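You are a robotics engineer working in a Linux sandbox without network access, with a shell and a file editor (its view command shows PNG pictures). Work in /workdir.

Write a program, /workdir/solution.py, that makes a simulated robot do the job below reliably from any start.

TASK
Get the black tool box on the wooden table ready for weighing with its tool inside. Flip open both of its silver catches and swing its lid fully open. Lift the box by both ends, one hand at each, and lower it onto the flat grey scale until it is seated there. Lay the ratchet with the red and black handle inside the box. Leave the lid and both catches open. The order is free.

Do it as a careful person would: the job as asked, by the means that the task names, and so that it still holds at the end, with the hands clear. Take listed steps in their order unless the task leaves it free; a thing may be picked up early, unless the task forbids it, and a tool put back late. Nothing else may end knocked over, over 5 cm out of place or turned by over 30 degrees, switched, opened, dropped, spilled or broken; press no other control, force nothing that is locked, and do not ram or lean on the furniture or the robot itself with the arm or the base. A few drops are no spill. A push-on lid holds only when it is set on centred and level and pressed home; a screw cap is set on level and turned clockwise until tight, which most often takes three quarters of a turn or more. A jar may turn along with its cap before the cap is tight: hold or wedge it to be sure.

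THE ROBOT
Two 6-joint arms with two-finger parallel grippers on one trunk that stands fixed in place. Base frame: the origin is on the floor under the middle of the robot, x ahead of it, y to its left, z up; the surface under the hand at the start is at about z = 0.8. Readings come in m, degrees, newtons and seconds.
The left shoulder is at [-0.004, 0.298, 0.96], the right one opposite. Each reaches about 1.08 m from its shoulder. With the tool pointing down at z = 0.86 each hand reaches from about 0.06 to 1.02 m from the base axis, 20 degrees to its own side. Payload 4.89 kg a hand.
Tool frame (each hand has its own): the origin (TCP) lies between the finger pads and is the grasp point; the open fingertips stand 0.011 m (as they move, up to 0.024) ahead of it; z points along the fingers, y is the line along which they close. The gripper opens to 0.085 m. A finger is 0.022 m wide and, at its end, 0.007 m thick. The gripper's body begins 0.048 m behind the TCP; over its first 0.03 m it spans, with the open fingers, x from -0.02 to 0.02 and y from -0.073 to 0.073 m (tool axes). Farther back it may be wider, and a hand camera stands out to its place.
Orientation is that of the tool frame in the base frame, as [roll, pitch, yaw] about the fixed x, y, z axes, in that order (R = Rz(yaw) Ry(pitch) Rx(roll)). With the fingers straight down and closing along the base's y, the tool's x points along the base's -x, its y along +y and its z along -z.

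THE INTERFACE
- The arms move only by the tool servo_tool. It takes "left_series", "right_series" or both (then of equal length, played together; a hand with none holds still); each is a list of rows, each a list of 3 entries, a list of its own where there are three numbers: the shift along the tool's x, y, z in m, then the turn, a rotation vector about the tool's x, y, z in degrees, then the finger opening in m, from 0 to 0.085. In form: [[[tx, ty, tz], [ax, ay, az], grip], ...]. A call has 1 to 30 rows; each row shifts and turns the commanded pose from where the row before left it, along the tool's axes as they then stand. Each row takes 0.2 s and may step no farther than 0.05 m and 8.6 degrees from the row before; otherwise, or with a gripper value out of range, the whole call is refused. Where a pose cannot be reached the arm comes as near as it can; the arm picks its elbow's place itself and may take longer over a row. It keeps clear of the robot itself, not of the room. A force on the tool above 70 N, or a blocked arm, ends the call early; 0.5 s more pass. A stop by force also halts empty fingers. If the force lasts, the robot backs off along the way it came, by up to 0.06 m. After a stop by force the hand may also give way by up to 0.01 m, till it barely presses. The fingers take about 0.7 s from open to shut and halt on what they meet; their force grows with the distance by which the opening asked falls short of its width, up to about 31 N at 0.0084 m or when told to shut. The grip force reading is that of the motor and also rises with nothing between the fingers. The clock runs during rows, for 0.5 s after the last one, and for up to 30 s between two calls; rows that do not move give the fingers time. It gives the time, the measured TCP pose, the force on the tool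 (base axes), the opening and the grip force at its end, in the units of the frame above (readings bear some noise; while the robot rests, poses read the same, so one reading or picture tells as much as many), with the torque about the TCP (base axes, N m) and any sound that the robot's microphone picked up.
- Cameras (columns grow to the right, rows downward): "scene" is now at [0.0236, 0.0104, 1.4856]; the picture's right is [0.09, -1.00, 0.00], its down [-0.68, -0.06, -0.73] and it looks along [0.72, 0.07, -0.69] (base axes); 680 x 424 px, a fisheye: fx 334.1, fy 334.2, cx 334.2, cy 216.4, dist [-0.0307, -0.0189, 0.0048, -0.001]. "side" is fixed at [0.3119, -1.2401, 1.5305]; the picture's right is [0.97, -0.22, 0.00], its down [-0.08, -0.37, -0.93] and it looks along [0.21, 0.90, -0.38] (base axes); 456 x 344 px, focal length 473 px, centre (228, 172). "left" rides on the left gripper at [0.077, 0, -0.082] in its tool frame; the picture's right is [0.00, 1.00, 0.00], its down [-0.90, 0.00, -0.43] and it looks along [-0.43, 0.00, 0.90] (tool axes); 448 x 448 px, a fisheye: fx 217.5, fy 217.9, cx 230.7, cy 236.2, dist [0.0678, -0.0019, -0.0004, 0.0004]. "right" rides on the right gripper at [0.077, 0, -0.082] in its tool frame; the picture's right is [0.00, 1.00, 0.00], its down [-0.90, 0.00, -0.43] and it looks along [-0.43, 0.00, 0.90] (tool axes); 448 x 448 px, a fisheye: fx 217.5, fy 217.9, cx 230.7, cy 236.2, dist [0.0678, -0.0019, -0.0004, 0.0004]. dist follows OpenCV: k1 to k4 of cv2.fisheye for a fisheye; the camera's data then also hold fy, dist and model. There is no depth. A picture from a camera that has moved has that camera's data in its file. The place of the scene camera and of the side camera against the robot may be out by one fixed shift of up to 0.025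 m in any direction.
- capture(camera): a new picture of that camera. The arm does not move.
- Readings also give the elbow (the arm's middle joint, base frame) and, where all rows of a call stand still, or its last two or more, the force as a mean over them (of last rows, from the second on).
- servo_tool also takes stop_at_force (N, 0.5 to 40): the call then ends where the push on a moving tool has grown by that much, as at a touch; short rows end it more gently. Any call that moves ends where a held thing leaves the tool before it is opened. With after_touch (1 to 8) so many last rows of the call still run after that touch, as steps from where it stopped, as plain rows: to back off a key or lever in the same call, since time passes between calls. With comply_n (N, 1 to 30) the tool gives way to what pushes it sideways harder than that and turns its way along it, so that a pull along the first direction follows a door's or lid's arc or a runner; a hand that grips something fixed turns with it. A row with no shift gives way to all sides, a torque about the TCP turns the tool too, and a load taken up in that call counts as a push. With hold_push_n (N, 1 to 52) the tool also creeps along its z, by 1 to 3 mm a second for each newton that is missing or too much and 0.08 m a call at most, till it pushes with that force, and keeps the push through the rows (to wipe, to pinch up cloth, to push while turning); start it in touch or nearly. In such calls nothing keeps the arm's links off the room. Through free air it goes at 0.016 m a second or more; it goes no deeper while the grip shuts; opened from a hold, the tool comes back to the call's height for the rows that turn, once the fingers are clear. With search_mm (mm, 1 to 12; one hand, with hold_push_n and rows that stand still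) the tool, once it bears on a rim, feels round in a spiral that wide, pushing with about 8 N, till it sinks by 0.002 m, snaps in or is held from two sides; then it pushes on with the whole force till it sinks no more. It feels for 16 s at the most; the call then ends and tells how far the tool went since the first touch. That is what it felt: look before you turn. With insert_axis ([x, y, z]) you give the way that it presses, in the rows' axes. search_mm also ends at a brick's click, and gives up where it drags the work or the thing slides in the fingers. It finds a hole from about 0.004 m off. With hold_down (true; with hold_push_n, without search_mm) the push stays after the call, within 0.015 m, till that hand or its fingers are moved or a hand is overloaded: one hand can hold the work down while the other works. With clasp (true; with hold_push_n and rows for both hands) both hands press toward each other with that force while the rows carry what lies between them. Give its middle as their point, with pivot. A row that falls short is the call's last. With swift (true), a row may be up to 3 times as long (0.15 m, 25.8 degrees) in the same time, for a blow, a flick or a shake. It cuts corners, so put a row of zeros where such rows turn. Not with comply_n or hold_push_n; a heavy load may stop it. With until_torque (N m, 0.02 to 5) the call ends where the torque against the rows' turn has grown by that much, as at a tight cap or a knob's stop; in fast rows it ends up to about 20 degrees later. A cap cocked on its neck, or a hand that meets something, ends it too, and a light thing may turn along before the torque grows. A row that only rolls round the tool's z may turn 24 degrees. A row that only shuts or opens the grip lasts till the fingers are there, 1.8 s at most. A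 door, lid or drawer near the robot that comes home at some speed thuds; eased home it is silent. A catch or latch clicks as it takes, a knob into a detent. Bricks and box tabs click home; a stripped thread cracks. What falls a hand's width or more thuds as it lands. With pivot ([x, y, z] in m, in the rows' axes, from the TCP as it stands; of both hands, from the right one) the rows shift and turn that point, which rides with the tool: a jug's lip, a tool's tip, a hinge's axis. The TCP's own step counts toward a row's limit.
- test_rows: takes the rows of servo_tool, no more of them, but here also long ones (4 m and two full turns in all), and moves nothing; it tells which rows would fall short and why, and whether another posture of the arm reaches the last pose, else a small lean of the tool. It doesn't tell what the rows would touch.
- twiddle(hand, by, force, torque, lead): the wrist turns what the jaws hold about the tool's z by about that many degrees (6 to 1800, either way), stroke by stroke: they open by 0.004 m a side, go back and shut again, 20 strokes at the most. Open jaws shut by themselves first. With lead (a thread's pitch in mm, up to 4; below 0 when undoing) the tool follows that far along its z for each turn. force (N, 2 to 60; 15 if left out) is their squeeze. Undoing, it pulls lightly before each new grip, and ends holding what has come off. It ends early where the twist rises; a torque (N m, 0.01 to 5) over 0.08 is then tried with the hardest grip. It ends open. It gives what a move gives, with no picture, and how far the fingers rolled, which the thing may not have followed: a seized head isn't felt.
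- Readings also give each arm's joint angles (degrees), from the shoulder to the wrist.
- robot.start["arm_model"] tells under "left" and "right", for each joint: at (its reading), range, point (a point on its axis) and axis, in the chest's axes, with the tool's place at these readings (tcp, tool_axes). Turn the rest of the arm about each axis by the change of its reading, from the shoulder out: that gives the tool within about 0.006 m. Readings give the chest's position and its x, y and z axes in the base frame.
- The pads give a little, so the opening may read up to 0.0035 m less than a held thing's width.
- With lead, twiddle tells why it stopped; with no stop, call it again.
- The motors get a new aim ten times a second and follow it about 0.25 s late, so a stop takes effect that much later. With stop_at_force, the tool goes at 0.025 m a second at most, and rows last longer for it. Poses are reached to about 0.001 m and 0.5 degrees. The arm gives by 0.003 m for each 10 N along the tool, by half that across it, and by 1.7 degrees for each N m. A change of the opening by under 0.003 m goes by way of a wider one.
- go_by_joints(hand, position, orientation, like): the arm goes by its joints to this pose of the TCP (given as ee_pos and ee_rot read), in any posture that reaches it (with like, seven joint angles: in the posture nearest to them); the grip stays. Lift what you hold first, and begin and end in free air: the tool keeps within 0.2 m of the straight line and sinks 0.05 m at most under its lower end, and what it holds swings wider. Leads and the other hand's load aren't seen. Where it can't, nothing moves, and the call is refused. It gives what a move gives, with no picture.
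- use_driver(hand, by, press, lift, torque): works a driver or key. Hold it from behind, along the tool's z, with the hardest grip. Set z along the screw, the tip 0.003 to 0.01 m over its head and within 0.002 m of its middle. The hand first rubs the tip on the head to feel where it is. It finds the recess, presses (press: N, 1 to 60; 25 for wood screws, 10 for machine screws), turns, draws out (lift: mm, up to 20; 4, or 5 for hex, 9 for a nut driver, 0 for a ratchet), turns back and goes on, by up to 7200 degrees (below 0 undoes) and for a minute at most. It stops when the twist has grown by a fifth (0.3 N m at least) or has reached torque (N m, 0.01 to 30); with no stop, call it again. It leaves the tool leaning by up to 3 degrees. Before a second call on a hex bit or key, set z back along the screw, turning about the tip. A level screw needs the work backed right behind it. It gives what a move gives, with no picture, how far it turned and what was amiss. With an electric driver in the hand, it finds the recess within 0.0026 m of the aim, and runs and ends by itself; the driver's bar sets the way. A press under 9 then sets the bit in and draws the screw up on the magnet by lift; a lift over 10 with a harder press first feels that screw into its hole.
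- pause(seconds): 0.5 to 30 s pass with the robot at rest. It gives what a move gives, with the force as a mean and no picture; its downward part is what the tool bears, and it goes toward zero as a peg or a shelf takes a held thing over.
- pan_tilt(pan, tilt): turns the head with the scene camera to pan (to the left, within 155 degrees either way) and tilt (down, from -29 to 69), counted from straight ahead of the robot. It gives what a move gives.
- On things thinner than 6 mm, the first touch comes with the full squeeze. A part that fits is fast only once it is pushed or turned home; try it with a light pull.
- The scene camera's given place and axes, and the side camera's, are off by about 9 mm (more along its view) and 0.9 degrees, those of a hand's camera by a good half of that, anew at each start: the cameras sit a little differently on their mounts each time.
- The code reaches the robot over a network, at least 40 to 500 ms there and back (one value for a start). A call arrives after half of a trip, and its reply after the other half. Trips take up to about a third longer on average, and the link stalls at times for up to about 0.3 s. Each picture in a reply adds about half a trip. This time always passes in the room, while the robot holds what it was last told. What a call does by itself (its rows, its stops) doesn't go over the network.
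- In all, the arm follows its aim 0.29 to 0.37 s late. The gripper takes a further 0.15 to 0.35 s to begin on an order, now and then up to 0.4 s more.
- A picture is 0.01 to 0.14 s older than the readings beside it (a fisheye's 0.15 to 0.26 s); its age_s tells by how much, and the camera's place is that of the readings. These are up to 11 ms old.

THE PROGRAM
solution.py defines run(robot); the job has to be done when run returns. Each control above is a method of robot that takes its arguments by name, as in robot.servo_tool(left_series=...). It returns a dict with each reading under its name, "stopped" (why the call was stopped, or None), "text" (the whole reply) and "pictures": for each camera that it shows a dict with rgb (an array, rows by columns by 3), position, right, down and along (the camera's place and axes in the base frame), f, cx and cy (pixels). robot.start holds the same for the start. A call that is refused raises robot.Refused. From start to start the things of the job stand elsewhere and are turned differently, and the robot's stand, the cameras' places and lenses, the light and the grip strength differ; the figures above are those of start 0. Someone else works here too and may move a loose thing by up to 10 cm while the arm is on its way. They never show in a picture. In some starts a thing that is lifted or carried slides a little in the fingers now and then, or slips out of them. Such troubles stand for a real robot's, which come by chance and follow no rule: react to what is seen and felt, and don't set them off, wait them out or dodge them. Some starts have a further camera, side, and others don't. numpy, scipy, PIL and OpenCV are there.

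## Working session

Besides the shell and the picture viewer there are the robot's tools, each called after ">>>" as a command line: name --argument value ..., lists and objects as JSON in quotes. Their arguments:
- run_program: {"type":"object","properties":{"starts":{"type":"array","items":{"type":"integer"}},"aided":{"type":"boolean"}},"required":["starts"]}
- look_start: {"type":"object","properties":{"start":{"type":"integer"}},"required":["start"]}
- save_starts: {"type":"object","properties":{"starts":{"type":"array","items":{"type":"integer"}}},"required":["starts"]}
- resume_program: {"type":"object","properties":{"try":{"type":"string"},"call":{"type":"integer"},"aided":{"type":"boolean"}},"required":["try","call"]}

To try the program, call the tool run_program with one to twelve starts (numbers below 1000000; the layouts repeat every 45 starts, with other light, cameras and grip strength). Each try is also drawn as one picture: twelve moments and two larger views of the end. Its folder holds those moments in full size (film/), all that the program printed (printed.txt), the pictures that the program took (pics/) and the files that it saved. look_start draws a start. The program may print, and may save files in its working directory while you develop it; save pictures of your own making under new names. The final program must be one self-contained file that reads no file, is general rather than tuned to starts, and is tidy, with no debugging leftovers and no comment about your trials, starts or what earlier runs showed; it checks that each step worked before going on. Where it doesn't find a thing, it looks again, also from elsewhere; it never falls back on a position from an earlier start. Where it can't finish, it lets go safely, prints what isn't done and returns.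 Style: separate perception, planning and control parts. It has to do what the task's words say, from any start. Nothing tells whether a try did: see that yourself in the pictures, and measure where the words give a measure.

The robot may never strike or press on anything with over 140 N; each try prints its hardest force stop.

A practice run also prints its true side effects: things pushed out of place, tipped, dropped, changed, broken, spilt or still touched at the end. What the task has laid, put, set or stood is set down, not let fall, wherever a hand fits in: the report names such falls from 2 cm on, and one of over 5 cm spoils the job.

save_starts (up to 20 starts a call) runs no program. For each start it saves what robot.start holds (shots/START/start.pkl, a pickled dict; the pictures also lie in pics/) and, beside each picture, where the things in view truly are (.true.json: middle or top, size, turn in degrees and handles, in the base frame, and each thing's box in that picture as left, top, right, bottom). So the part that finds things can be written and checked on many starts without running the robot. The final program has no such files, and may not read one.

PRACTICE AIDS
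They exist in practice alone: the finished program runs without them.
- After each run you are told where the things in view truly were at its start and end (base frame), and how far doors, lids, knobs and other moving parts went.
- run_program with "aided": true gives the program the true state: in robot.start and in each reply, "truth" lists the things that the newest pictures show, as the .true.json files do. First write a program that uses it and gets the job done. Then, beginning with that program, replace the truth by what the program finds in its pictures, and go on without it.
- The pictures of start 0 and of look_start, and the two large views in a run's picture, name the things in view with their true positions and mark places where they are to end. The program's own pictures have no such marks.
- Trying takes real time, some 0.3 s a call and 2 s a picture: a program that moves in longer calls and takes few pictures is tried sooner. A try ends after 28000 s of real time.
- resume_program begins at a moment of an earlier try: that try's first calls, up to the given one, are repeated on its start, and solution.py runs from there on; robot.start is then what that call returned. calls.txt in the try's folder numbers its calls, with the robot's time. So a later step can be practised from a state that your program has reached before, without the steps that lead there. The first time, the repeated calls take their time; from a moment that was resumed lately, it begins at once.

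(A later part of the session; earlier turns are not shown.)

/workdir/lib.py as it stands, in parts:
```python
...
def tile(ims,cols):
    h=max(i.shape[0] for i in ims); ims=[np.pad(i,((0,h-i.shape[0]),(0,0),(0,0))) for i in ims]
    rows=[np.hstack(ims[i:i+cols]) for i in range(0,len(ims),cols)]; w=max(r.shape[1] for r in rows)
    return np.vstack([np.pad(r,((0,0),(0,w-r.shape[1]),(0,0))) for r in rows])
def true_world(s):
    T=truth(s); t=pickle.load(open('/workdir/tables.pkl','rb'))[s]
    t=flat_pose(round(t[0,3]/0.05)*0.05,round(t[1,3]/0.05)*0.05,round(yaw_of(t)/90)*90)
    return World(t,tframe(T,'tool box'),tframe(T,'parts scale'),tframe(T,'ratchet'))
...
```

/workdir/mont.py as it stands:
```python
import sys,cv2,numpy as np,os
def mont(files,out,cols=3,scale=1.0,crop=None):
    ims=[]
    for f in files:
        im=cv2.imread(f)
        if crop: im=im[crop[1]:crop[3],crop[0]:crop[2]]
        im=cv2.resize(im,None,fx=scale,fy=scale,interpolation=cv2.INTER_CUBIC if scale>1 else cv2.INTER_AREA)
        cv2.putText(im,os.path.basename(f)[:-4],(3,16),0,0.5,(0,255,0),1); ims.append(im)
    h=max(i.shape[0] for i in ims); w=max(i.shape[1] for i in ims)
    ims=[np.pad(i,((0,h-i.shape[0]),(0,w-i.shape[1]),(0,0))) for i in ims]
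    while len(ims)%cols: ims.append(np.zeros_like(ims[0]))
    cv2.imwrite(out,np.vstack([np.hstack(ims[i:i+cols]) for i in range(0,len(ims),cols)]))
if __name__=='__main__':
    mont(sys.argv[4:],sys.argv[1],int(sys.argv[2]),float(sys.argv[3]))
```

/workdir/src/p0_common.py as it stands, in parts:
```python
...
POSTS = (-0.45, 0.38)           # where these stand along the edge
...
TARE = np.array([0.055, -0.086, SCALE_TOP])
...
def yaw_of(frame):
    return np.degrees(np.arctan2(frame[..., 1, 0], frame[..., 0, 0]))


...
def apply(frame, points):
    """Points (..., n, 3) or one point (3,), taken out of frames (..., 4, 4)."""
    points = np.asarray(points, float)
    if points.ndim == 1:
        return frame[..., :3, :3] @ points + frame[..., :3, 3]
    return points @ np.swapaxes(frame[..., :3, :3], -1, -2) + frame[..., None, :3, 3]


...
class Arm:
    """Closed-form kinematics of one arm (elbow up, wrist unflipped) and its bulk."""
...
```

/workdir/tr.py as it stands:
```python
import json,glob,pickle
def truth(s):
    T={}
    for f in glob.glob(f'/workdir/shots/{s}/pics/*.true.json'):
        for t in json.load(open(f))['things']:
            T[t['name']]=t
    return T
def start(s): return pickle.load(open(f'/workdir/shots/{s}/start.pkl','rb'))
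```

```bash
cd /workdir && grep -v "Tracker.update" runs/011_start3/trace.txt | cut -c1-200 | sed -n 14,175p
```

```text
  #11 t37 n17 r [0.741 0.049 1.163] F[-0.1  0.1  0.1] M[ 0.03 -0.01 -0.01] w0.0853 
  #12 t41 n16 r [0.761 0.025 1.166] F[-0.1 -0.  -0.2] M[-0.03  0.02  0.  ] w0.0853 
  #13 pic right
Eyes.follow_box -> True lid 0 (0.8326 0.1507 31.6) err(0.6 -0.3 -0.4) sp0.5
   handle 1.77
   handle 0.04
Eyes.tell_front -> True lid 0 (0.8326 0.1507 31.6) err(0.6 -0.3 -0.4) sp0.5
  #14 t47 n23 r [ 0.3   -0.269  1.261] F[-0.3  0.1 -0.1] M[-0.01  0.03  0.01] w0.0853 
  #16 pic scene
  #17 pic left
  #18 pic right
Eyes.follow_box -> True lid 0 (0.8327 0.1507 31.7) err(0.7 -0.3 -0.3) sp0.5
Eyes.search_scale -> True (0.4643 0.1126 173.8) err(0.3 -1.4 0.8)
Eyes.search_ratchet -> True in=False (0.4500 -0.1288 -2.3) err(-1.0 0.2 -0.3)
plan: open ratchet carryS(-0.00,0.02,-83) 1s
Job.open_box
  #19 t59 n20 r [ 0.774 -0.006  1.029] F[ 0.2  0.4 -0.6] M[ 0.01 -0.01 -0.03] w0.0000 
  #20 pic right
Eyes.follow_box -> True lid 0 (0.8327 0.1508 31.7) err(0.7 -0.2 -0.3) sp0.5
Skills.flip_catch right
  #21 t64 n8 r [ 0.778 -0.012  0.96 ] F[ 0.2  0.1 -0.5] M[0.03 0.01 0.  ] w0.0000 
  #22 t68 n17 r [ 0.807 -0.058  0.931] F[ 0.4 -0.3  0.6] M[-0.01 -0.01  0.01] w0.0000 
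  #23 t72 n17 r [ 0.808 -0.06   0.912] F[-0.3  0.2  0.6] M[-0.03 -0.03  0.  ] w0.0000 ['stopped in row 13 (right hand): the force on the tool changed by as much as was asked; the commanded pose now ']
  #24 t73 n5 r [ 0.804 -0.063  1.03 ] F[-0.8  1.2 -0.8] M[-0.03  0.02 -0.01] w0.0000 
  #25 t78 n20 r [ 0.301 -0.27   1.259] F[-0.2 -0.1 -0.3] M[-0.02  0.02 -0.02] w0.0852 
  #26 t83 n17 l [0.664 0.173 1.028] F[ 0.3 -0.   0. ] M[-0.01 -0.03 -0.01] w0.0001 
  #27 pic left
Eyes.follow_box -> True lid 0 (0.8328 0.1508 31.7) err(0.8 -0.2 -0.3) sp0.5
Skills.flip_catch left
  #28 t87 n8 l [0.664 0.174 0.963] F[ 0.1  0.1 -0.4] M[-0.01  0.    0.04] w0.0001 
  #29 t92 n17 l [0.635 0.222 0.93 ] F[-0.3 -0.5  0.6] M[0.   0.   0.01] w0.0001 
  #30 t95 n17 l [0.634 0.223 0.912] F[-0.1 -0.6  2.1] M[ 0.05 -0.02 -0.01] w0.0001 ['stopped in row 13 (left hand): the force on the tool changed by as much as was asked; the commanded pose now l']
  #31 t97 n5 l [0.627 0.222 1.028] F[ 0.   0.7 -0.3] M[ 0.   -0.02  0.03] w0.0001 
  #32 t102 n20 l [0.694 0.066 1.027] F[ 0.2 -0.  -0.2] M[ 0.02 -0.01  0.  ] w0.0302 
  #33 pic left
Eyes.follow_box -> True lid 0 (0.8329 0.1508 31.7) err(0.9 -0.2 -0.3) sp0.4
Skills.open_lid left
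  #34 t108 n9 l [0.717 0.08  0.947] F[0.2 0.2 0.2] M[ 0.   -0.01 -0.02] w0.0302 
  #35 t109 n1 l [0.72  0.081 0.945] F[ 0.  -0.2 -0.8] M[-0.03 -0.01 -0.02] w0.0302 
  #36 t110 n1 l [0.72  0.081 0.945] F[0.2 0.3 0.4] M[ 0.    0.   -0.24] w0.0097 
  #37 t113 n7 l [0.721 0.081 0.955] F[-0.7 -2.7 -3.4] M[-0.01  0.17 -0.1 ] w0.0097 
  #38 t120 n30 l [0.98  0.24  1.143] F[-0.3  1.8 -2.1] M[-0.18 -0.18  0.08] w0.0097 
  #39 t121 n1 l [0.98  0.24  1.144] F[ 0.3  0.5 -0.3] M[ 0.02 -0.06  0.01] w0.0295 
  #40 t124 n11 l [0.956 0.225 1.212] F[-0.   0.   0.3] M[ 0.01  0.   -0.01] w0.0300 
  #41 pic left
  #42 pic scene
Eyes.follow_box -> True lid 105 (0.8326 0.1510 31.5) err(0.6 -0.0 -0.5) sp1.0
Job.put_ratchet_in
  #43 t130 n21 l [ 0.488 -0.13   1.027] F[-0.4  0.  -0.4] M[ 0.    0.01 -0.03] w0.0479 
  #44 pic left
Eyes.search_ratchet -> True in=False (0.4483 -0.1294 -3.4) err(-2.7 -0.4 -1.4)
  #45 t138 n11 l [ 0.482 -0.132  0.878] F[ 0.  -0.3 -0.1] M[0.04 0.01 0.02] w0.0479 
  #46 pic left
Eyes.search_ratchet -> True in=False (0.5462 -0.1485 -1.1) err(4.2 -0.5 -0.1)
  #47 t140 n3 l [ 0.484 -0.133  0.977] F[-0.4  0.2  0. ] M[ 0.    0.   -0.03] w0.0479 
  #48 t142 n7 l [ 0.579 -0.148  1.028] F[ 0.4 -0.   0. ] M[-0.02  0.03  0.01] w0.0479 
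  #49 pic left
Eyes.search_ratchet -> True in=False (0.5383 -0.1485 -1.5) err(-3.7 -0.5 -0.5)
  #50 t150 n11 l [ 0.575 -0.15   0.876] F[ 0.1 -0.1 -0.1] M[-0.01  0.    0.03] w0.0479 
  #51 pic left
Eyes.search_ratchet -> True in=False (0.5389 -0.1485 -3.0) err(-3.1 -0.5 -2.0)
Skills.pick left
  #52 t154 n6 l [ 0.575 -0.152  0.827] F[ 0.1 -0.  -0.2] M[0.01 0.02 0.  ] w0.0479 
  #53 t156 n1 l [ 0.575 -0.152  0.827] F[0.  0.4 0.5] M[ 0.   -0.03  0.11] w0.0156 
  #54 t158 n8 l [ 0.574 -0.151  0.843] F[-0.2  0.1 -1.9] M[-0.01  0.    0.  ] w0.0156 
  #55 t160 n3 l [ 0.575 -0.149  0.878] F[ 0.5  1.2 -2.2] M[-0.04  0.03 -0.02] w0.0156 
  #56 t163 n26 l [ 0.579 -0.15   1.021] F[-1.3  0.3 -0.3] M[ 0.04  0.   -0.02] w0.0001 ['stopped in row 10 (left hand): the held thing left the tool; the commanded pose is now the measured one']
SETBACK a move was stopped: stopped in row 10 (left hand): the held thing left the tool; the commanded pose is now the measured one
Job.let_go
Job.survey
  #57 t168 n24 l [0.3   0.27  1.257] F[-0.1 -0.  -0.2] M[-0.01  0.02 -0.01] w0.0849 
  #59 pic scene
  #60 pic left
  #61 pic right
Eyes.search_box -> True lid 105 (0.8359 0.1513 31.2) err(3.9 0.3 -0.8) sp1.8
Eyes.search_scale -> True (0.4658 0.1128 173.8) err(1.8 -1.2 0.8)
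Eyes.search_ratchet -> True in=False (0.5344 -0.1237 -5.2) err(3.4 -4.8 -0.2)
plan: ratchet carryS(-0.00,0.02,-83) 0s
Job.put_ratchet_in
  #62 t180 n23 l [ 0.571 -0.126  1.029] F[ 0.3 -0.3 -0.2] M[-0.02  0.02  0.02] w0.0482 
  #63 pic left
Eyes.search_ratchet -> True in=False (0.5282 -0.1226 -5.6) err(-2.8 -3.6 -0.6)
  #64 t188 n11 l [ 0.561 -0.125  0.876] F[ 0.4 -0.3  0.2] M[-0.01  0.01  0.01] w0.0482 
  #65 pic left
Eyes.search_ratchet -> True in=False (0.5265 -0.1226 -5.6) err(-4.5 -3.6 -0.6)
Skills.pick left
  #66 t193 n6 l [ 0.56  -0.125  0.826] F[-0.2 -0.  -0.3] M[-0.03 -0.02  0.02] w0.0482 
  #67 t194 n1 l [ 0.559 -0.125  0.826] F[-0.1 -0.3  0.3] M[-0.04 -0.05 -0.01] w0.0149 
  #68 t197 n8 l [ 0.562 -0.126  0.845] F[-0.  -0.1 -2.2] M[0.01 0.01 0.03] w0.0149 
  #69 t198 n3 l [ 0.563 -0.126  0.881] F[ 0.7 -0.4 -3. ] M[-0.03  0.03 -0.03] w0.0149 
  #70 t204 n26 l [ 0.702 -0.024  1.021] F[ 0.1  0.9 -2.3] M[-0.03  0.   -0.02] w0.0149 
  #71 t210 n26 l [0.838 0.15  0.992] F[ 0.2  0.3 -2.4] M[-0.02  0.    0.02] w0.0149 
  #72 pic left
  #73 pic scene
Eyes.follow_box -> True lid 105 (0.8353 0.1515 31.1) err(3.3 0.5 -0.9) sp1.2
Skills.lay left
  #74 t212 n1 l [0.837 0.15  0.991] F[ 0.2 -0.1 -2.4] M[0.02 0.   0.01] w0.0149 
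  #75 t216 n17 l [0.837 0.15  0.906] F[-0.6 -0.4 -2.6] M[ 0.01 -0.01  0.02] w0.0149 
  #76 t221 n16 l [0.837 0.151 0.83 ] F[-0.4 -0.1 -3.1] M[-0.05 -0.06  0.03] w0.0149 ['stopped in row 16 (left hand): the force on the tool changed by as much as was asked; the commanded pose now l']
  #77 t222 n1 l [0.837 0.151 0.83 ] F[-0.1  0.2 -0.6] M[-0.01  0.01 -0.01] w0.0316 
  #78 t226 n14 l [0.836 0.15  1.025] F[-0.2  0.1  0.3] M[-0.01  0.01  0.  ] w0.0316 
  #79 pic left
Eyes.search_ratchet -> True in=True (0.8539 0.1226 121.5) err(6.9 -0.4 -0.5)
Job.carry
  #80 t232 n21 l [0.834 0.254 1.019] F[ 0.1  0.4 -0.7] M[ 0.01  0.01 -0.03] w0.0447 
  #81 t237 n21 l [0.764 0.34  1.026] F[-0.   0.1  0.1] M[0.   0.02 0.01] w0.0447 
  #82 t243 n26 r [0.967 0.    1.027] F[0.  0.3 0.2] M[-0.01 -0.03  0.01] w0.0452 
  #83 pic scene
  #84 pic left
  #85 pic right
Eyes.follow_box -> True lid 105 (0.8339 0.1516 31.3) err(1.9 0.6 -0.7) sp0.8
Eyes.search_scale -> True (0.4645 0.1126 173.8) err(0.5 -1.4 0.8)
Skills.take_box
  #86 t251 n11 l [0.759 0.337 0.903] F[ 0.3  0.1 -0.2] M[-0.01 -0.01  0.02] w0.0447 r [0.968 0.001 0.904] F[ 0.3  0.4 -0.1] M[-0.02  0.01  0.02] w0.0452 
  #87 t252 n1 l [0.761 0.34  0.903] F[0.5 0.3 0.4] M[-0.03 -0.02  0.01] w0.0447 r [0.968 0.001 0.902] F[ 1.4 -0.8  0.5] M[ 0.   -0.02  0.03] w0.0452 
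  #88 t255 n1 l [0.761 0.34  0.903] F[ 0.2 -0.9 -0.2] M[-0.22  0.33  0.  ] w0.0042 r [0.968 0.001 0.902] F[-0.6  1.2 -0.1] M[-0.21  0.41  0.02] w0.0039 
  #89 t258 n9 l [0.763 0.34  0.924] F[ -0.2  -0.5 -12.7] M[ 0.03  0.09 -0.09] w0.0042 r [0.967 0.001 0.922] F[ -0.1   0.7 -11.7] M[ 0.06  0.06 -0.14] w0.0039 
  #90 t261 n10 l [0.762 0.341 0.95 ] F[ -1.    0.8 -12.7] M[ 0.06  0.07 -0.03] w0.0042 r [0.968 0.002 0.948] F[  0.6  -0.7 -12.2] M[ 0.03  0.02 -0.1 ] w0.0039 
  #91 pic scene
Eyes.search_scale -> True (0.4645 0.1138 174.3) err(0.5 -0.2 1.3)
  #92 t265 n14 l [0.652 0.31  0.95 ] F[ -1.3  -0.1 -12.6] M[-0.06  0.09 -0.02] w0.0042 r [0.922 0.02  0.949] F[  0.8   0.  -11.9] M[ 0.06  0.02 -0.17] w0.0039 
  #93 pic scene
Eyes.search_scale -> True (0.4645 0.1126 174.3) err(0.5 -1.4 1.3)
  #94 t269 n14 l [0.544 0.27  0.95 ] F[ -3.2   0.6 -13.6] M[ 0.08  0.29 -0.19] w0.0042 r [0.869 0.044 0.949] F[  2.5  -0.5 -11.2] M[ 0.14  0.19 -0.26] w0.0039 
  #95 pic scene
Eyes.search_scale -> True (0.4633 0.1125 173.2) err(-0.7 -1.5 0.2)
  #96 t274 n14 l [0.445 0.225 0.951] F[ -4.3   1.2 -12.8] M[0.   0.13 0.04] w0.0042 r [0.809 0.071 0.949] F[  4.   -1.1 -12.1] M[ 0.    0.05 -0.24] w0.0039 
  #97 pic scene
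Eyes.search_scale -> True (0.4621 0.1150 173.2) err(-1.9 1.0 0.2)
  #98 t277 n13 l [0.352 0.175 0.951] F[ -6.1   0.4 -13.1] M[-0.02  0.24 -0.03] w0.0042 r [0.741 0.101 0.948] F[  5.9  -0.7 -11.5] M[ 0.05  0.14 -0.19] w0.0039 
  #99 pic scene
Eyes.search_scale -> True (0.4645 0.1164 173.2) err(0.5 2.4 0.2)
  #100 t281 n13 l [0.267 0.122 0.95 ] F[ -6.7  -0.5 -13. ] M[-0.2   0.18  0.  ] w0.0042 r [0.663 0.131 0.949] F[  6.4   0.4 -11.6] M[ 0.07  0.09 -0.12] w0.0039 
  #101 pic scene
Eyes.search_scale -> True (0.4645 0.1168 173.3) err(0.5 2.8 0.3)
Skills.lower_box
  #102 t284 n4 l [0.267 0.122 0.946] F[ -6.4  -0.5 -13.1] M[-0.01  0.13  0.03] w0.0042 r [0.663 0.131 0.945] F[  6.4   0.6 -11.9] M[-0.03  0.07 -0.16] w0.0039 
  #103 t285 n4 l [0.267 0.122 0.942] F[ -6.2  -0.6 -12.8] M[-0.04  0.14  0.04] w0.0042 r [0.663 0.131 0.941] F[  6.4   0.6 -12.2] M[-0.02  0.1  -0.21] w0.0039 
  #104 t287 n4 l [0.267 0.123 0.939] F[ -4.2  -0.4 -12.9] M[-0.05  0.06  0.  ] w0.0042 r [0.662 0.132 0.938] F[  4.4   0.7 -12. ] M[-0.06  0.04 -0.16] w0.0039 
  #105 t288 n4 l [0.267 0.122 0.935] F[ -3.   -0.2 -12.4] M[-0.05  0.04  0.05] w0.0042 r [0.663 0.132 0.935] F[  3.    0.4 -12.4] M[-0.04  0.   -0.11] w0.0039 
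  #106 t290 n4 l [0.267 0.121 0.93 ] F[ -4.9  -0.2 -12.2] M[-0.07  0.05  0.09] w0.0042 r [0.662 0.131 0.931] F[  5.2   0.1 -12.3] M[-0.04 -0.03 -0.08] w0.0039 
  #107 t292 n4 l [0.267 0.122 0.927] F[ -3.9  -0.1 -12.6] M[-0.05  0.06  0.08] w0.0042 r [0.662 0.131 0.927] F[  3.5   0.1 -12.5] M[-0.04  0.   -0.15] w0.0039 
  #108 t293 n4 l [0.267 0.121 0.925] F[-4.2  0.9 -6.6] M[-0.26  0.02  0.14] w0.0042 r [0.663 0.131 0.924] F[ 4.   1.2 -7.6] M[-0.45  0.1  -0.11] w0.0039 
  #109 t295 n4 l [0.267 0.121 0.924] F[-4.7  1.6  0.3] M[0.31 0.   0.32] w0.0042 r [0.663 0.131 0.924] F[ 4.5  0.2 -3.6] M[-0.02  0.04 -0.19] w0.0039 
  #110 t297 n4 l [0.267 0.121 0.924] F[-4.6  0.4 -0.1] M[0.41 0.08 0.15] w0.0042 r [0.663 0.131 0.924] F[ 4.7 -0.3 -1.7] M[ 0.23 -0.03 -0.11] w0.0039 
Skills.leave_box
  #111 t300 n1 l [0.268 0.121 0.925] F[-0.1 -0.1 -1.4] M[0.03 0.   0.02] w0.0449 r [0.663 0.131 0.923] F[ 0.2  0.2 -1.4] M[-0.02  0.01 -0.01] w0.0448 
  #112 t301 n1 l [0.268 0.121 0.923] F[ 0.1  0.2 -0.2] M[ 0.01 -0.03  0.01] w0.0449 r [0.663 0.131 0.923] F[-0.1  0.3  0.2] M[-0.03  0.    0.05] w0.0448 
  #113 t304 n10 l [0.267 0.124 1.044] F[-0.2  0.1  0.3] M[ 0.02 -0.02  0.  ] w0.0449 r [0.661 0.132 1.042] F[-0.2  0.1  0.4] M[ 0.02 -0.01  0.02] w0.0448 
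  #114 pic scene
  #115 pic left
  #116 pic right
Eyes.follow_box -> True lid 105 (0.4682 0.0886 91.9) err(1.2 0.6 -0.1) sp1.0
Job.survey
  #117 t311 n25 l [0.3   0.268 1.26 ] F[-0.2  0.3 -0.1] M[0.   0.   0.02] w0.0848 
  #118 t316 n20 r [ 0.301 -0.272  1.259] F[-0.1 -0.2 -0. ] M[0.01 0.03 0.01] w0.0847 
  #120 pic scene
  #121 pic left
  #122 pic right
Eyes.search_box -> True lid 105 (0.4694 0.0890 91.9) err(2.4 1.0 -0.1) sp0.8
Eyes.search_scale -> True (0.4645 0.1163 173.2) err(0.5 2.3 -0.8)
Eyes.search_ratchet -> True in=True (0.5113 0.0928 -179.3) err(13.3 4.8 -1.3)
```

```bash
cd /workdir && grep -v "Tracker.update\| pic " runs/011_start16/trace.txt | cut -c1-170 | sed -n 8,62p; echo ......; grep -v "Tracker.update\| pic " runs/011_start33/trace.txt | cut -c1-170 | grep -v "^  #" ; grep "Tracker.update" runs/011_start{16,33,3}/trace.txt | awk '{printf "%s/%s ", $3,$4}'
```

```text
  #7 t26 n19 r [ 0.78  -0.001  1.197] F[0.2 0.1 0. ] M[0.01 0.01 0.03] w0.0851 
  #9 t31 n17 r [ 0.805 -0.048  1.193] F[-0.3 -1.1  0.5] M[-0.02  0.02 -0.01] w0.0851 
  #10 t35 n16 r [ 0.817 -0.074  1.198] F[-0.  -0.2  0.1] M[-0.01  0.03  0.02] w0.0851 
Eyes.follow_box -> True lid 0 (0.8631 -0.0009 -1.5) err(0.1 0.1 0.5) sp0.6
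   handle 1.13
   handle 0.04
Eyes.tell_front -> True lid 0 (0.8631 -0.0009 -1.5) err(0.1 0.1 0.5) sp0.6
  #12 t42 n26 r [ 0.3   -0.269  1.261] F[ 0.  -0.1 -0. ] M[ 0.   -0.04 -0.02] w0.0851 
Eyes.follow_box -> True lid 0 (0.8631 -0.0008 -1.5) err(0.1 0.2 0.5) sp0.5
Eyes.search_scale -> True (0.5825 -0.1015 -108.1) err(1.5 0.5 -0.1)
Eyes.search_ratchet -> True in=False (0.7009 -0.3302 -96.0) err(-0.1 -1.2 -1.0)
plan: open ratchet carryS(-0.01,0.01,120) 1s
Job.open_box
  #17 t54 n20 r [ 0.729 -0.103  1.029] F[ 0.2  0.2 -0.4] M[ 0.03  0.01 -0.02] w0.0002 
Eyes.follow_box -> True lid 0 (0.8632 -0.0008 -1.5) err(0.2 0.2 0.5) sp0.5
Skills.flip_catch right
  #19 t60 n8 r [ 0.728 -0.107  0.961] F[-0.1  0.3 -0. ] M[-0.02  0.    0.  ] w0.0002 
  #20 t64 n17 r [ 0.728 -0.16   0.933] F[ 0.3 -0.6 -0.5] M[ 0.04 -0.01  0.03] w0.0002 
  #21 t67 n17 r [ 0.728 -0.162  0.912] F[0.5 0.7 0.5] M[0.02 0.   0.  ] w0.0002 ['stopped in row 14 (right hand): the force on the tool changed by as much as was asked; t
  #22 t69 n5 r [ 0.723 -0.162  1.03 ] F[ 0.5 -0.2  0.5] M[ 0.02 -0.01 -0.03] w0.0002 
  #23 t74 n18 r [ 0.304 -0.273  1.261] F[-0.5  0.3  0.2] M[ 0.01  0.01 -0.01] w0.0852 
  #24 t78 n19 l [0.735 0.112 1.029] F[0.2 0.3 0. ] M[0.02 0.01 0.  ] w0.0000 
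Eyes.follow_box -> True lid 0 (0.8632 -0.0008 -1.5) err(0.2 0.2 -0.5) sp0.5
Skills.flip_catch left
  #26 t84 n8 l [0.734 0.11  0.961] F[ 0.1 -0.2 -0.3] M[-0.03  0.   -0.01] w0.0000 
  #27 t88 n17 l [0.736 0.166 0.931] F[0.5 0.2 0.7] M[-0.03  0.    0.  ] w0.0000 
  #28 t91 n17 l [0.736 0.168 0.912] F[-0.6  0.2  0.7] M[ 0.01 -0.02  0.  ] w0.0000 ['stopped in row 12 (left hand): the force on the tool changed by as much as was asked;
  #29 t93 n5 l [0.73  0.168 1.03 ] F[-0.7  0.  -0.3] M[-0.02 -0.01  0.03] w0.0000 
  #30 t98 n20 l [0.699 0.003 1.026] F[-0.1 -0.1 -0.2] M[0.01 0.01 0.03] w0.0300 
Eyes.follow_box -> True lid 0 (0.8633 -0.0008 -1.5) err(0.3 0.2 0.5) sp0.5
Skills.open_lid left
  #32 t104 n9 l [0.73  0.002 0.946] F[-0.  -0.1 -0.1] M[0.01 0.01 0.01] w0.0300 
  #33 t106 n1 l [0.73  0.003 0.946] F[-0.2  0.5  0.1] M[ 0.02  0.01 -0.03] w0.0300 
  #34 t107 n1 l [0.73  0.003 0.946] F[ 0.4 -0.   0.2] M[ 0.12 -0.01 -0.13] w0.0096 
  #35 t110 n7 l [0.731 0.003 0.952] F[-1.6  3.4 -3. ] M[ 0.18  0.1  -0.14] w0.0096 
  #36 t116 n29 l [ 0.962 -0.004  1.155] F[ 0.6 -0.   0.3] M[-0.12  0.1   0.19] w0.0096 
  #37 t118 n1 l [ 0.962 -0.004  1.155] F[ 0.2 -0.3  0. ] M[-0.01  0.   -0.01] w0.0303 
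  #38 t121 n11 l [ 0.927 -0.003  1.215] F[-0.1  0.2  0.1] M[-0.01  0.01  0.  ] w0.0303 
Eyes.follow_box -> True lid 105 (0.8625 -0.0007 -1.6) err(-0.5 0.3 -0.6) sp1.0
Job.put_ratchet_in
  #41 t128 n24 l [0.299 0.269 1.258] F[-0.3  0.1 -0.2] M[-0.01  0.02  0.01] w0.0850 
  #42 t132 n17 r [ 0.698 -0.36   1.027] F[ 0.4 -0.1  0.1] M[ 0.   -0.03  0.  ] w0.0485 
Eyes.search_ratchet -> True in=False (0.7025 -0.3268 -95.6) err(1.5 2.2 -0.6)
  #44 t141 n11 r [ 0.7   -0.359  0.879] F[ 0.1 -0.2  0.2] M[ 0.01 -0.03  0.01] w0.0485 
Eyes.search_ratchet -> True in=False (0.7023 -0.3268 -95.8) err(1.3 2.2 -0.8)
Skills.pick right
  #46 t145 n6 r [ 0.7   -0.358  0.83 ] F[ 0.2 -0.2  0.2] M[0.01 0.01 0.01] w0.0485 
  #47 t147 n1 r [ 0.7   -0.358  0.83 ] F[-0.2 -0.1  0.1] M[-0.05  0.06  0.02] w0.0155 
  #48 t149 n7 r [ 0.699 -0.357  0.843] F[-0.   0.2 -2.2] M[ 0.02 -0.02  0.04] w0.0155 
  #49 t150 n3 r [ 0.698 -0.357  0.878] F[ 0.3  1.3 -2.6] M[-0.02 -0.03  0.  ] w0.0155 
  #50 t156 n25 r [ 0.765 -0.279  1.029] F[ 0.4 -0.4 -2.5] M[-0.03  0.01 -0.01] w0.0155 
  #51 t162 n25 r [ 0.832 -0.146  1.009] F[-0.8 -0.8 -2. ] M[ 0.01 -0.03  0.01] w0.0155 
  #52 t168 n24 r [ 0.859 -0.035  0.988] F[-0.1  0.3 -2.1] M[-0.01 -0.01 -0.02] w0.0155 
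Eyes.follow_box -> True lid 105 (0.8629 -0.0009 -1.5) err(-0.1 0.1 -0.5) sp0.9
Skills.lay right
......
Job.survey
Eyes.search_box -> True lid 0 (0.8149 0.0521 -19.0) err(-0.1 0.1 180.0) sp4.3
Eyes.follow_box -> True lid 0 (0.8146 0.0512 -19.2) err(-0.4 -0.8 179.8) sp0.8
Eyes.follow_box -> True lid 0 (0.8145 0.0512 -19.2) err(-0.5 -0.8 179.8) sp0.6
   handle 0.01
   handle 0.45
Eyes.tell_front -> True lid 0 (0.8145 0.0512 160.8) err(-0.5 -0.8 -0.2) sp0.6
Eyes.follow_box -> True lid 0 (0.8145 0.0512 160.8) err(-0.5 -0.8 -0.2) sp0.5
Eyes.search_scale -> True (0.3818 0.0685 8.8) err(-1.2 -1.5 0.8)
Eyes.search_ratchet -> True in=False (0.5782 -0.1187 -71.6) err(-1.8 0.3 -0.6)
plan: carry(0.60,0.18,-150) open carryS(-0.01,0.01,142) ratchet 6s
Job.carry
Eyes.follow_box -> True lid 0 (0.8145 0.0512 160.8) err(-0.5 -0.8 -0.2) sp0.5
Eyes.search_scale -> True (0.3829 0.0698 8.2) err(-0.1 -0.2 0.2)
Skills.take_box
Skills.lower_box
Skills.leave_box
Eyes.follow_box -> True lid 0 (0.5987 0.1785 -149.9) err(-1.3 0.5 0.1) sp0.9
Job.open_box
Eyes.follow_box -> True lid 0 (0.5988 0.1784 -149.9) err(-1.2 0.4 0.1) sp0.8
Skills.flip_catch left
Eyes.follow_box -> True lid 0 (0.5988 0.1783 -149.9) err(-1.2 0.3 0.1) sp0.7
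Skills.flip_catch left
Eyes.follow_box -> True lid 0 (0.5989 0.1784 -149.9) err(-1.1 0.4 0.1) sp0.7
Skills.open_lid left
Eyes.follow_box -> True lid 105 (0.5988 0.1787 -149.7) err(-1.2 0.7 0.3) sp0.8
Job.carry
Eyes.follow_box -> True lid 105 (0.5992 0.1783 -149.8) err(-0.8 0.3 0.2) sp0.6
Eyes.search_scale -> True (0.3817 0.0688 8.2) err(-1.3 -1.2 0.2)
Skills.take_box
Eyes.search_scale -> True (0.3817 0.0688 10.0) err(-1.3 -1.2 2.0)
Eyes.search_scale -> True (0.3817 0.0688 10.0) err(-1.3 -1.2 2.0)
Eyes.search_scale -> True (0.3805 0.0664 8.8) err(-2.5 -3.6 0.8)
Eyes.search_scale -> True (0.3855 0.0651 8.8) err(2.5 -4.9 0.8)
Eyes.search_scale -> True (0.3867 0.0638 8.8) err(3.7 -6.2 0.8)
Skills.lower_box
Skills.leave_box
Eyes.follow_box -> True lid 105 (0.3684 0.0769 150.3) err(-1.6 -0.1 0.3) sp1.1
Job.put_ratchet_in
Eyes.search_ratchet -> True in=False (0.5771 -0.1136 -70.9) err(-2.9 5.4 0.1)
Eyes.search_ratchet -> True in=False (0.5743 -0.1086 -72.4) err(-5.7 10.4 -1.4)
Skills.pick right
Eyes.follow_box -> True lid 105 (0.3685 0.0767 150.3) err(-1.5 -0.3 0.3) sp0.9
Skills.lay right
Eyes.search_ratchet -> True in=True (0.3836 0.1041 -117.8) err(3.6 5.1 1.2)
Job.survey
Eyes.search_box -> True lid 105 (0.3667 0.0767 150.2) err(-3.3 -0.3 0.2) sp0.9
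Eyes.search_scale -> True (0.3873 0.0525 8.8) err(4.3 -17.5 0.8)
Eyes.search_ratchet -> True in=True (0.3819 0.1012 -119.3) err(1.9 2.2 -0.2)
mounts [ -5.148  12.676 -18.21    0.961   0.586  -0.774   4.489   3.76    3.083   0.143  -0.416   0.713   1.959   2.763  -5.362  -0.125   0.051   0.186]
0/0.00 233/0.94 233/0.94 233/0.94 162/0.83 168/0.86 143/0.76 144/0.77 181/0.89 180/0.88 56/0.81 49/0.70 65/0.84 67/0.87 80/0.83 85/0.89 131/0.57 141/0.61 116/0.64 109/0.61 205/0.67 219/0.72 214/0.73 215/0.73 49/0.20 72/0.28 41/0.17 74/0.28 28/0.14 20/0.10 100/0.32 216/0.64 0/0.00 244/0.83 245/0.84 244/0.83 147/0.77 154/0.81 139/0.72 139/0.72 185/0.88 186/0.88 252/0.81 247/0.79 235/0.77 235/0.77 54/0.78 47/0.68 65/0.90 68/0.94 50/0.63 37/0.49 149/0.61 165/0.67 186/0.68 195/0.71 125/0.47 125/0.47 76/0.46 77/0.47 71/0.20 191/0.52 68/0.19 192/0.52 35/0.09 190/0.52 69/0.19 191/0.52 0/0.00 239/0.87 239/0.87 238/0.86 136/0.91 137/0.91 181/0.79 190/0.83 195/0.84 195/0.84 58/0.89 52/0.80 70/0.92 69/0.91 75/0.90 73/0.88 138/0.69 144/0.71 41/0.20 43/0.19 94/0.41 166/0.62 36/0.15 166/0.63 93/0.40 166/0.62 89/0.72 85/0.70 165/0.64 157/0.61 96/0.49 96/0.49 51/0.17 40/0.11 50/0.16 35/0.09 81/0.26 259/0.69 81/0.26 264/0.71 
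```

View /workdir/runs/011_start33/film.png

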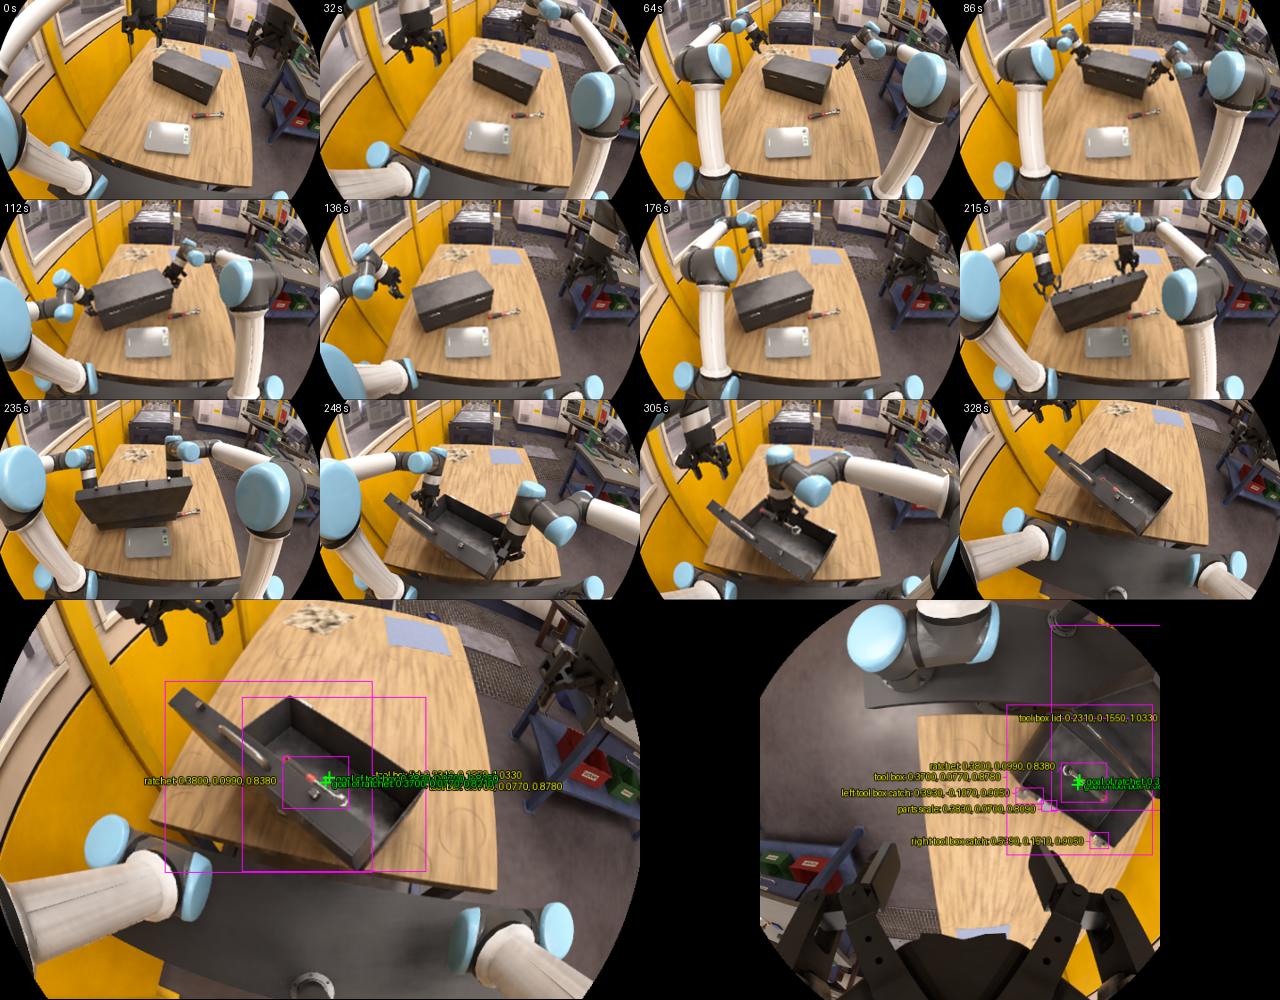

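```bash
cd /workdir && cat >> lib.py <<'EOF'
def top_view(w,title='',boxes=(),px=230):
    im=np.full((int(1.9*px),int(1.85*px),3),255,np.uint8)
    def P(p): p=np.asarray(p); return np.stack([(0.7-p[...,1])*px,(1.7-p[...,0])*px],-1).astype(np.int32)
    def rect(fr,xs,ys,col,fill=False):
        pts=P(apply(fr,np.array([(xs[0],ys[0],0),(xs[1],ys[0],0),(xs[1],ys[1],0),(xs[0],ys[1],0)])))
        cv2.fillPoly(im,[pts],col) if fill else cv2.polylines(im,[pts],True,col,1)
    rect(w.table,(-.65,.65),(-.45,.45),(170,215,240),True); rect(w.table,(-3,3),(.583,.62),(0,200,255),True)
    for x in POSTS: rect(w.table,(x-.05,x+.05),(.56,.62),(0,120,200),True)
    rect(w.scale,(-.085,.085),(-.11,.11),(170,170,170),True); cv2.circle(im,tuple(map(int,P(apply(w.scale,TARE)))),2,(0,0,0),-1)
    rect(w.box,(-.1,.1),(-.2,.2),(40,40,40),True); rect(w.box,(-.135,-.1),(-.05,.05),(0,160,0),True)
    for b in boxes: rect(b,(-.1,.1),(-.2,.2),(255,0,0)); rect(b,(-.135,-.1),(-.05,.05),(0,160,0))
    rect(w.ratchet,(-.1,0),(-.015,.015),(0,0,220),True); rect(w.ratchet,(0,.1),(-.008,.008),(120,120,120),True)
    for y,col in ((.298,(255,0,0)),(-.298,(0,0,255))):
        c=tuple(map(int,P((0,y)))); cv2.circle(im,c,12,col,-1); cv2.circle(im,c,int(0.93*px),col,1); cv2.circle(im,c,int(1.17*px),col,1)
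    cv2.putText(im,title,(5,22),0,0.8,(0,0,0),2); return im
EOF
cat > t6.py <<'EOF'
from lib import *
L=[1,5,7,8,11,17,18,19,25,36,37,43,44,27,2]
cv2.imwrite('pics/a.png',tile([top_view(true_world(s),str(s),px=170) for s in L],5))
for s in L:
    w=true_world(s); print(s,*['%s %.2f %.2f %4.0f |'%(n,*f[:2,3],yaw_of(f)) for n,f in (('T',w.table),('B',w.box),('S',w.scale),('R',w.ratchet))])
r=start(0); a=Arm('left',r); print(a.shoulder,a.upper,a.fore,a.offset,a.wrist,a.tool,a.limits, r['arm_model']['left']['range'])
EOF
python3 t6.py
```

```text
1 T 0.90 0.05    0 | B 0.75 0.27   59 | S 0.38 0.23  164 | R 0.41 -0.17  128 |
5 T 0.85 0.05    0 | B 0.74 -0.01 -102 | S 0.39 0.18  -21 | R 0.29 -0.33  -60 |
7 T 0.85 0.05    0 | B 0.79 0.12    6 | S 0.48 0.41    4 | R 0.55 0.09  125 |
8 T 1.05 -0.05  -90 | B 0.93 -0.17   85 | S 0.97 0.18  -47 | R 0.64 0.28  103 |
11 T 0.85 0.00    0 | B 0.81 0.24  -90 | S 0.43 0.19   52 | R 0.70 -0.27  105 |
17 T 1.05 -0.05  -90 | B 0.92 -0.11   76 | S 0.93 0.20   16 | R 0.67 0.27  -64 |
18 T 0.85 -0.25 -180 | B 0.76 -0.17  164 | S 1.11 -0.30 -110 | R 0.98 0.12   72 |
19 T 0.90 0.05    0 | B 0.91 0.25   -2 | S 0.56 0.39 -129 | R 0.76 -0.20  -98 |
25 T 0.85 0.05    0 | B 0.90 0.30   95 | S 0.48 0.28  155 | R 0.42 -0.24  141 |
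36 T 0.45 -0.65    0 | B 0.76 -0.97  -97 | S 0.85 -0.62   39 | R 0.36 -0.58   88 |
37 T 0.85 0.10    0 | B 0.81 0.09   86 | S 0.46 0.19  171 | R 0.33 -0.01 -168 |
43 T 0.90 0.10    0 | B 0.91 0.30   21 | S 0.57 0.42    8 | R 0.49 -0.21   79 |
44 T 0.90 0.05    0 | B 0.90 0.23  144 | S 0.56 0.00  170 | R 0.54 -0.25  -18 |
27 T 0.90 0.00    0 | B 0.85 0.07 -154 | S 0.51 0.33  -87 | R 0.50 -0.23  111 |
2 T 0.85 0.10    0 | B 0.68 0.31  144 | S 0.32 0.08  -63 | R 0.57 -0.16   51 |
[0.06   0.4199 0.9599] 0.42502418914895734 0.3920077125113338 0.13401354470883023 0.09997200000000002 0.24210000014775757 [[-170.  170.]
 [ -95.  112.]
 [   2.  164.]
 [ -66.  273.]
 [  20.  160.]
 [-175.  175.]] [[-170.0, 170.0], [-95.0, 112.0], [0.0, 0.0], [2.0, 164.0], [-66.0, 273.0], [-170.0, 170.0], [-175.0, 175.0]]
```

View /workdir/pics/a.png

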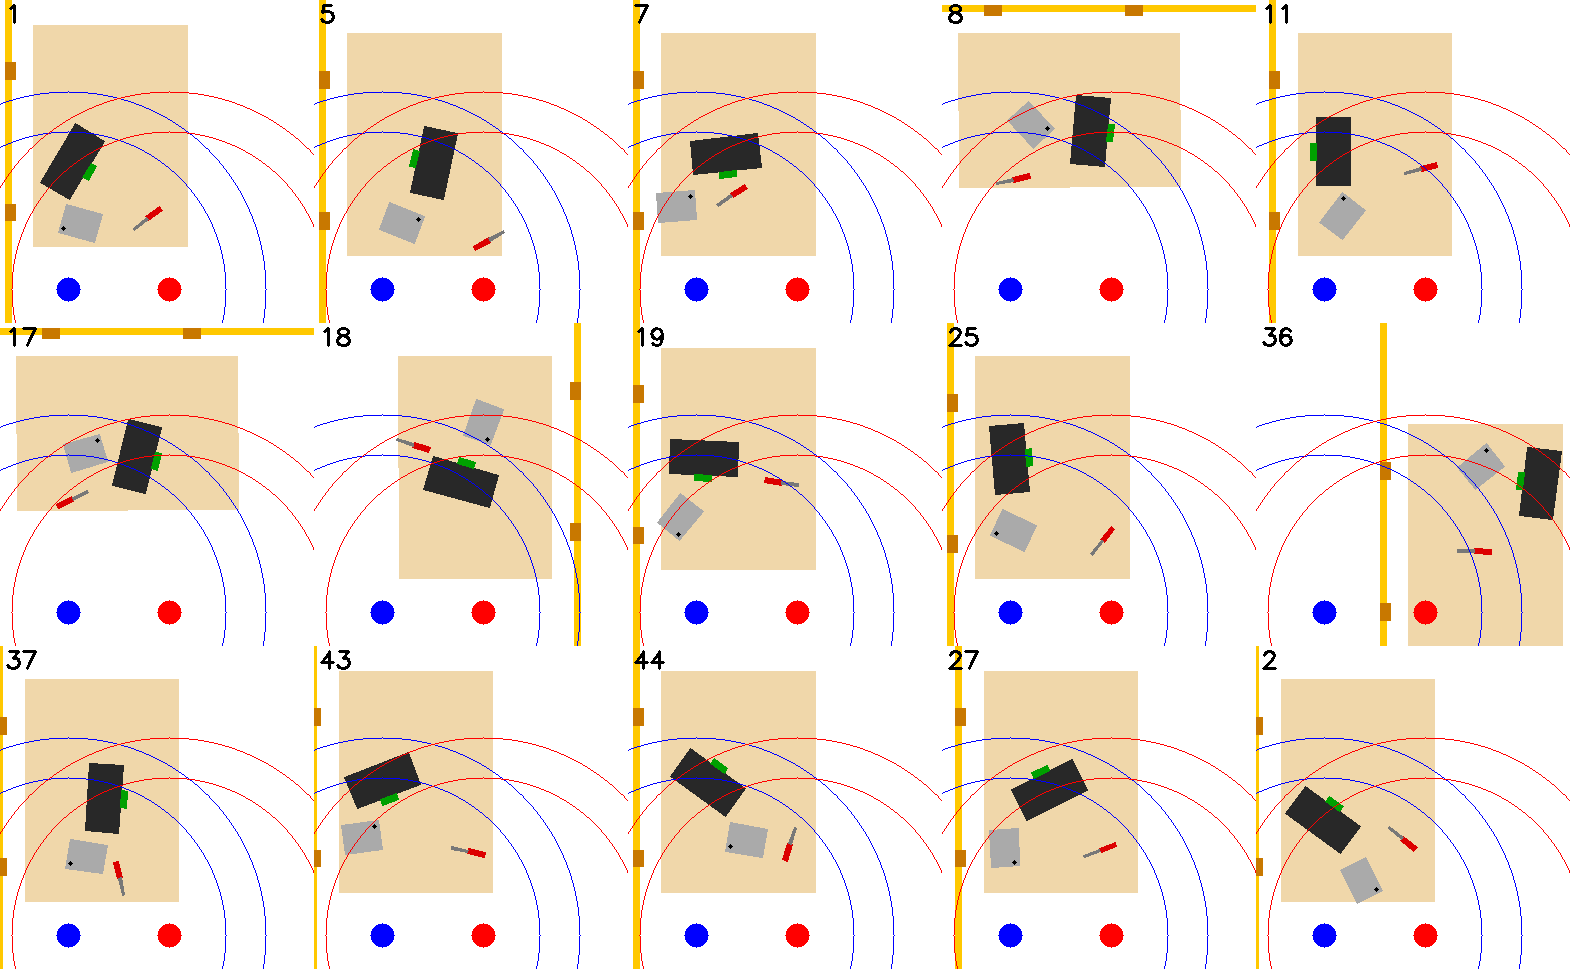

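```bash
cd /workdir && ls runs/011_start0/pics | head -24 | tr '\n' ' '; ls runs/011_start33/pics | head -24 | tr '\n' ' '; python3 mont.py pics/a.png 4 0.9 $(ls runs/011_start0/pics/0{0[1-9],1[0-7]}_{left,right}.png 2>/dev/null | head -4) $(ls runs/011_start33/pics/0{0[1-9],1[0-7]}_{left,right}.png 2>/dev/null | head -4)
```

```text
000_left.json 000_left.png 000_right.json 000_right.png 000_scene.json 000_scene.png 000_side.json 000_side.png 004_left.json 004_left.png 007_left.json 007_left.png 011_right.json 011_right.png 014_right.json 014_right.png 018_scene.json 018_scene.png 019_left.json 019_left.png 020_right.json 020_right.png 024_scene.json 024_scene.png 000_left.json 000_left.png 000_right.json 000_right.png 000_scene.json 000_scene.png 000_side.json 000_side.png 004_left.json 004_left.png 008_left.json 008_left.png 012_right.json 012_right.png 016_right.json 016_right.png 020_scene.json 020_scene.png 021_left.json 021_left.png 022_right.json 022_right.png 026_scene.json 026_scene.png 
```

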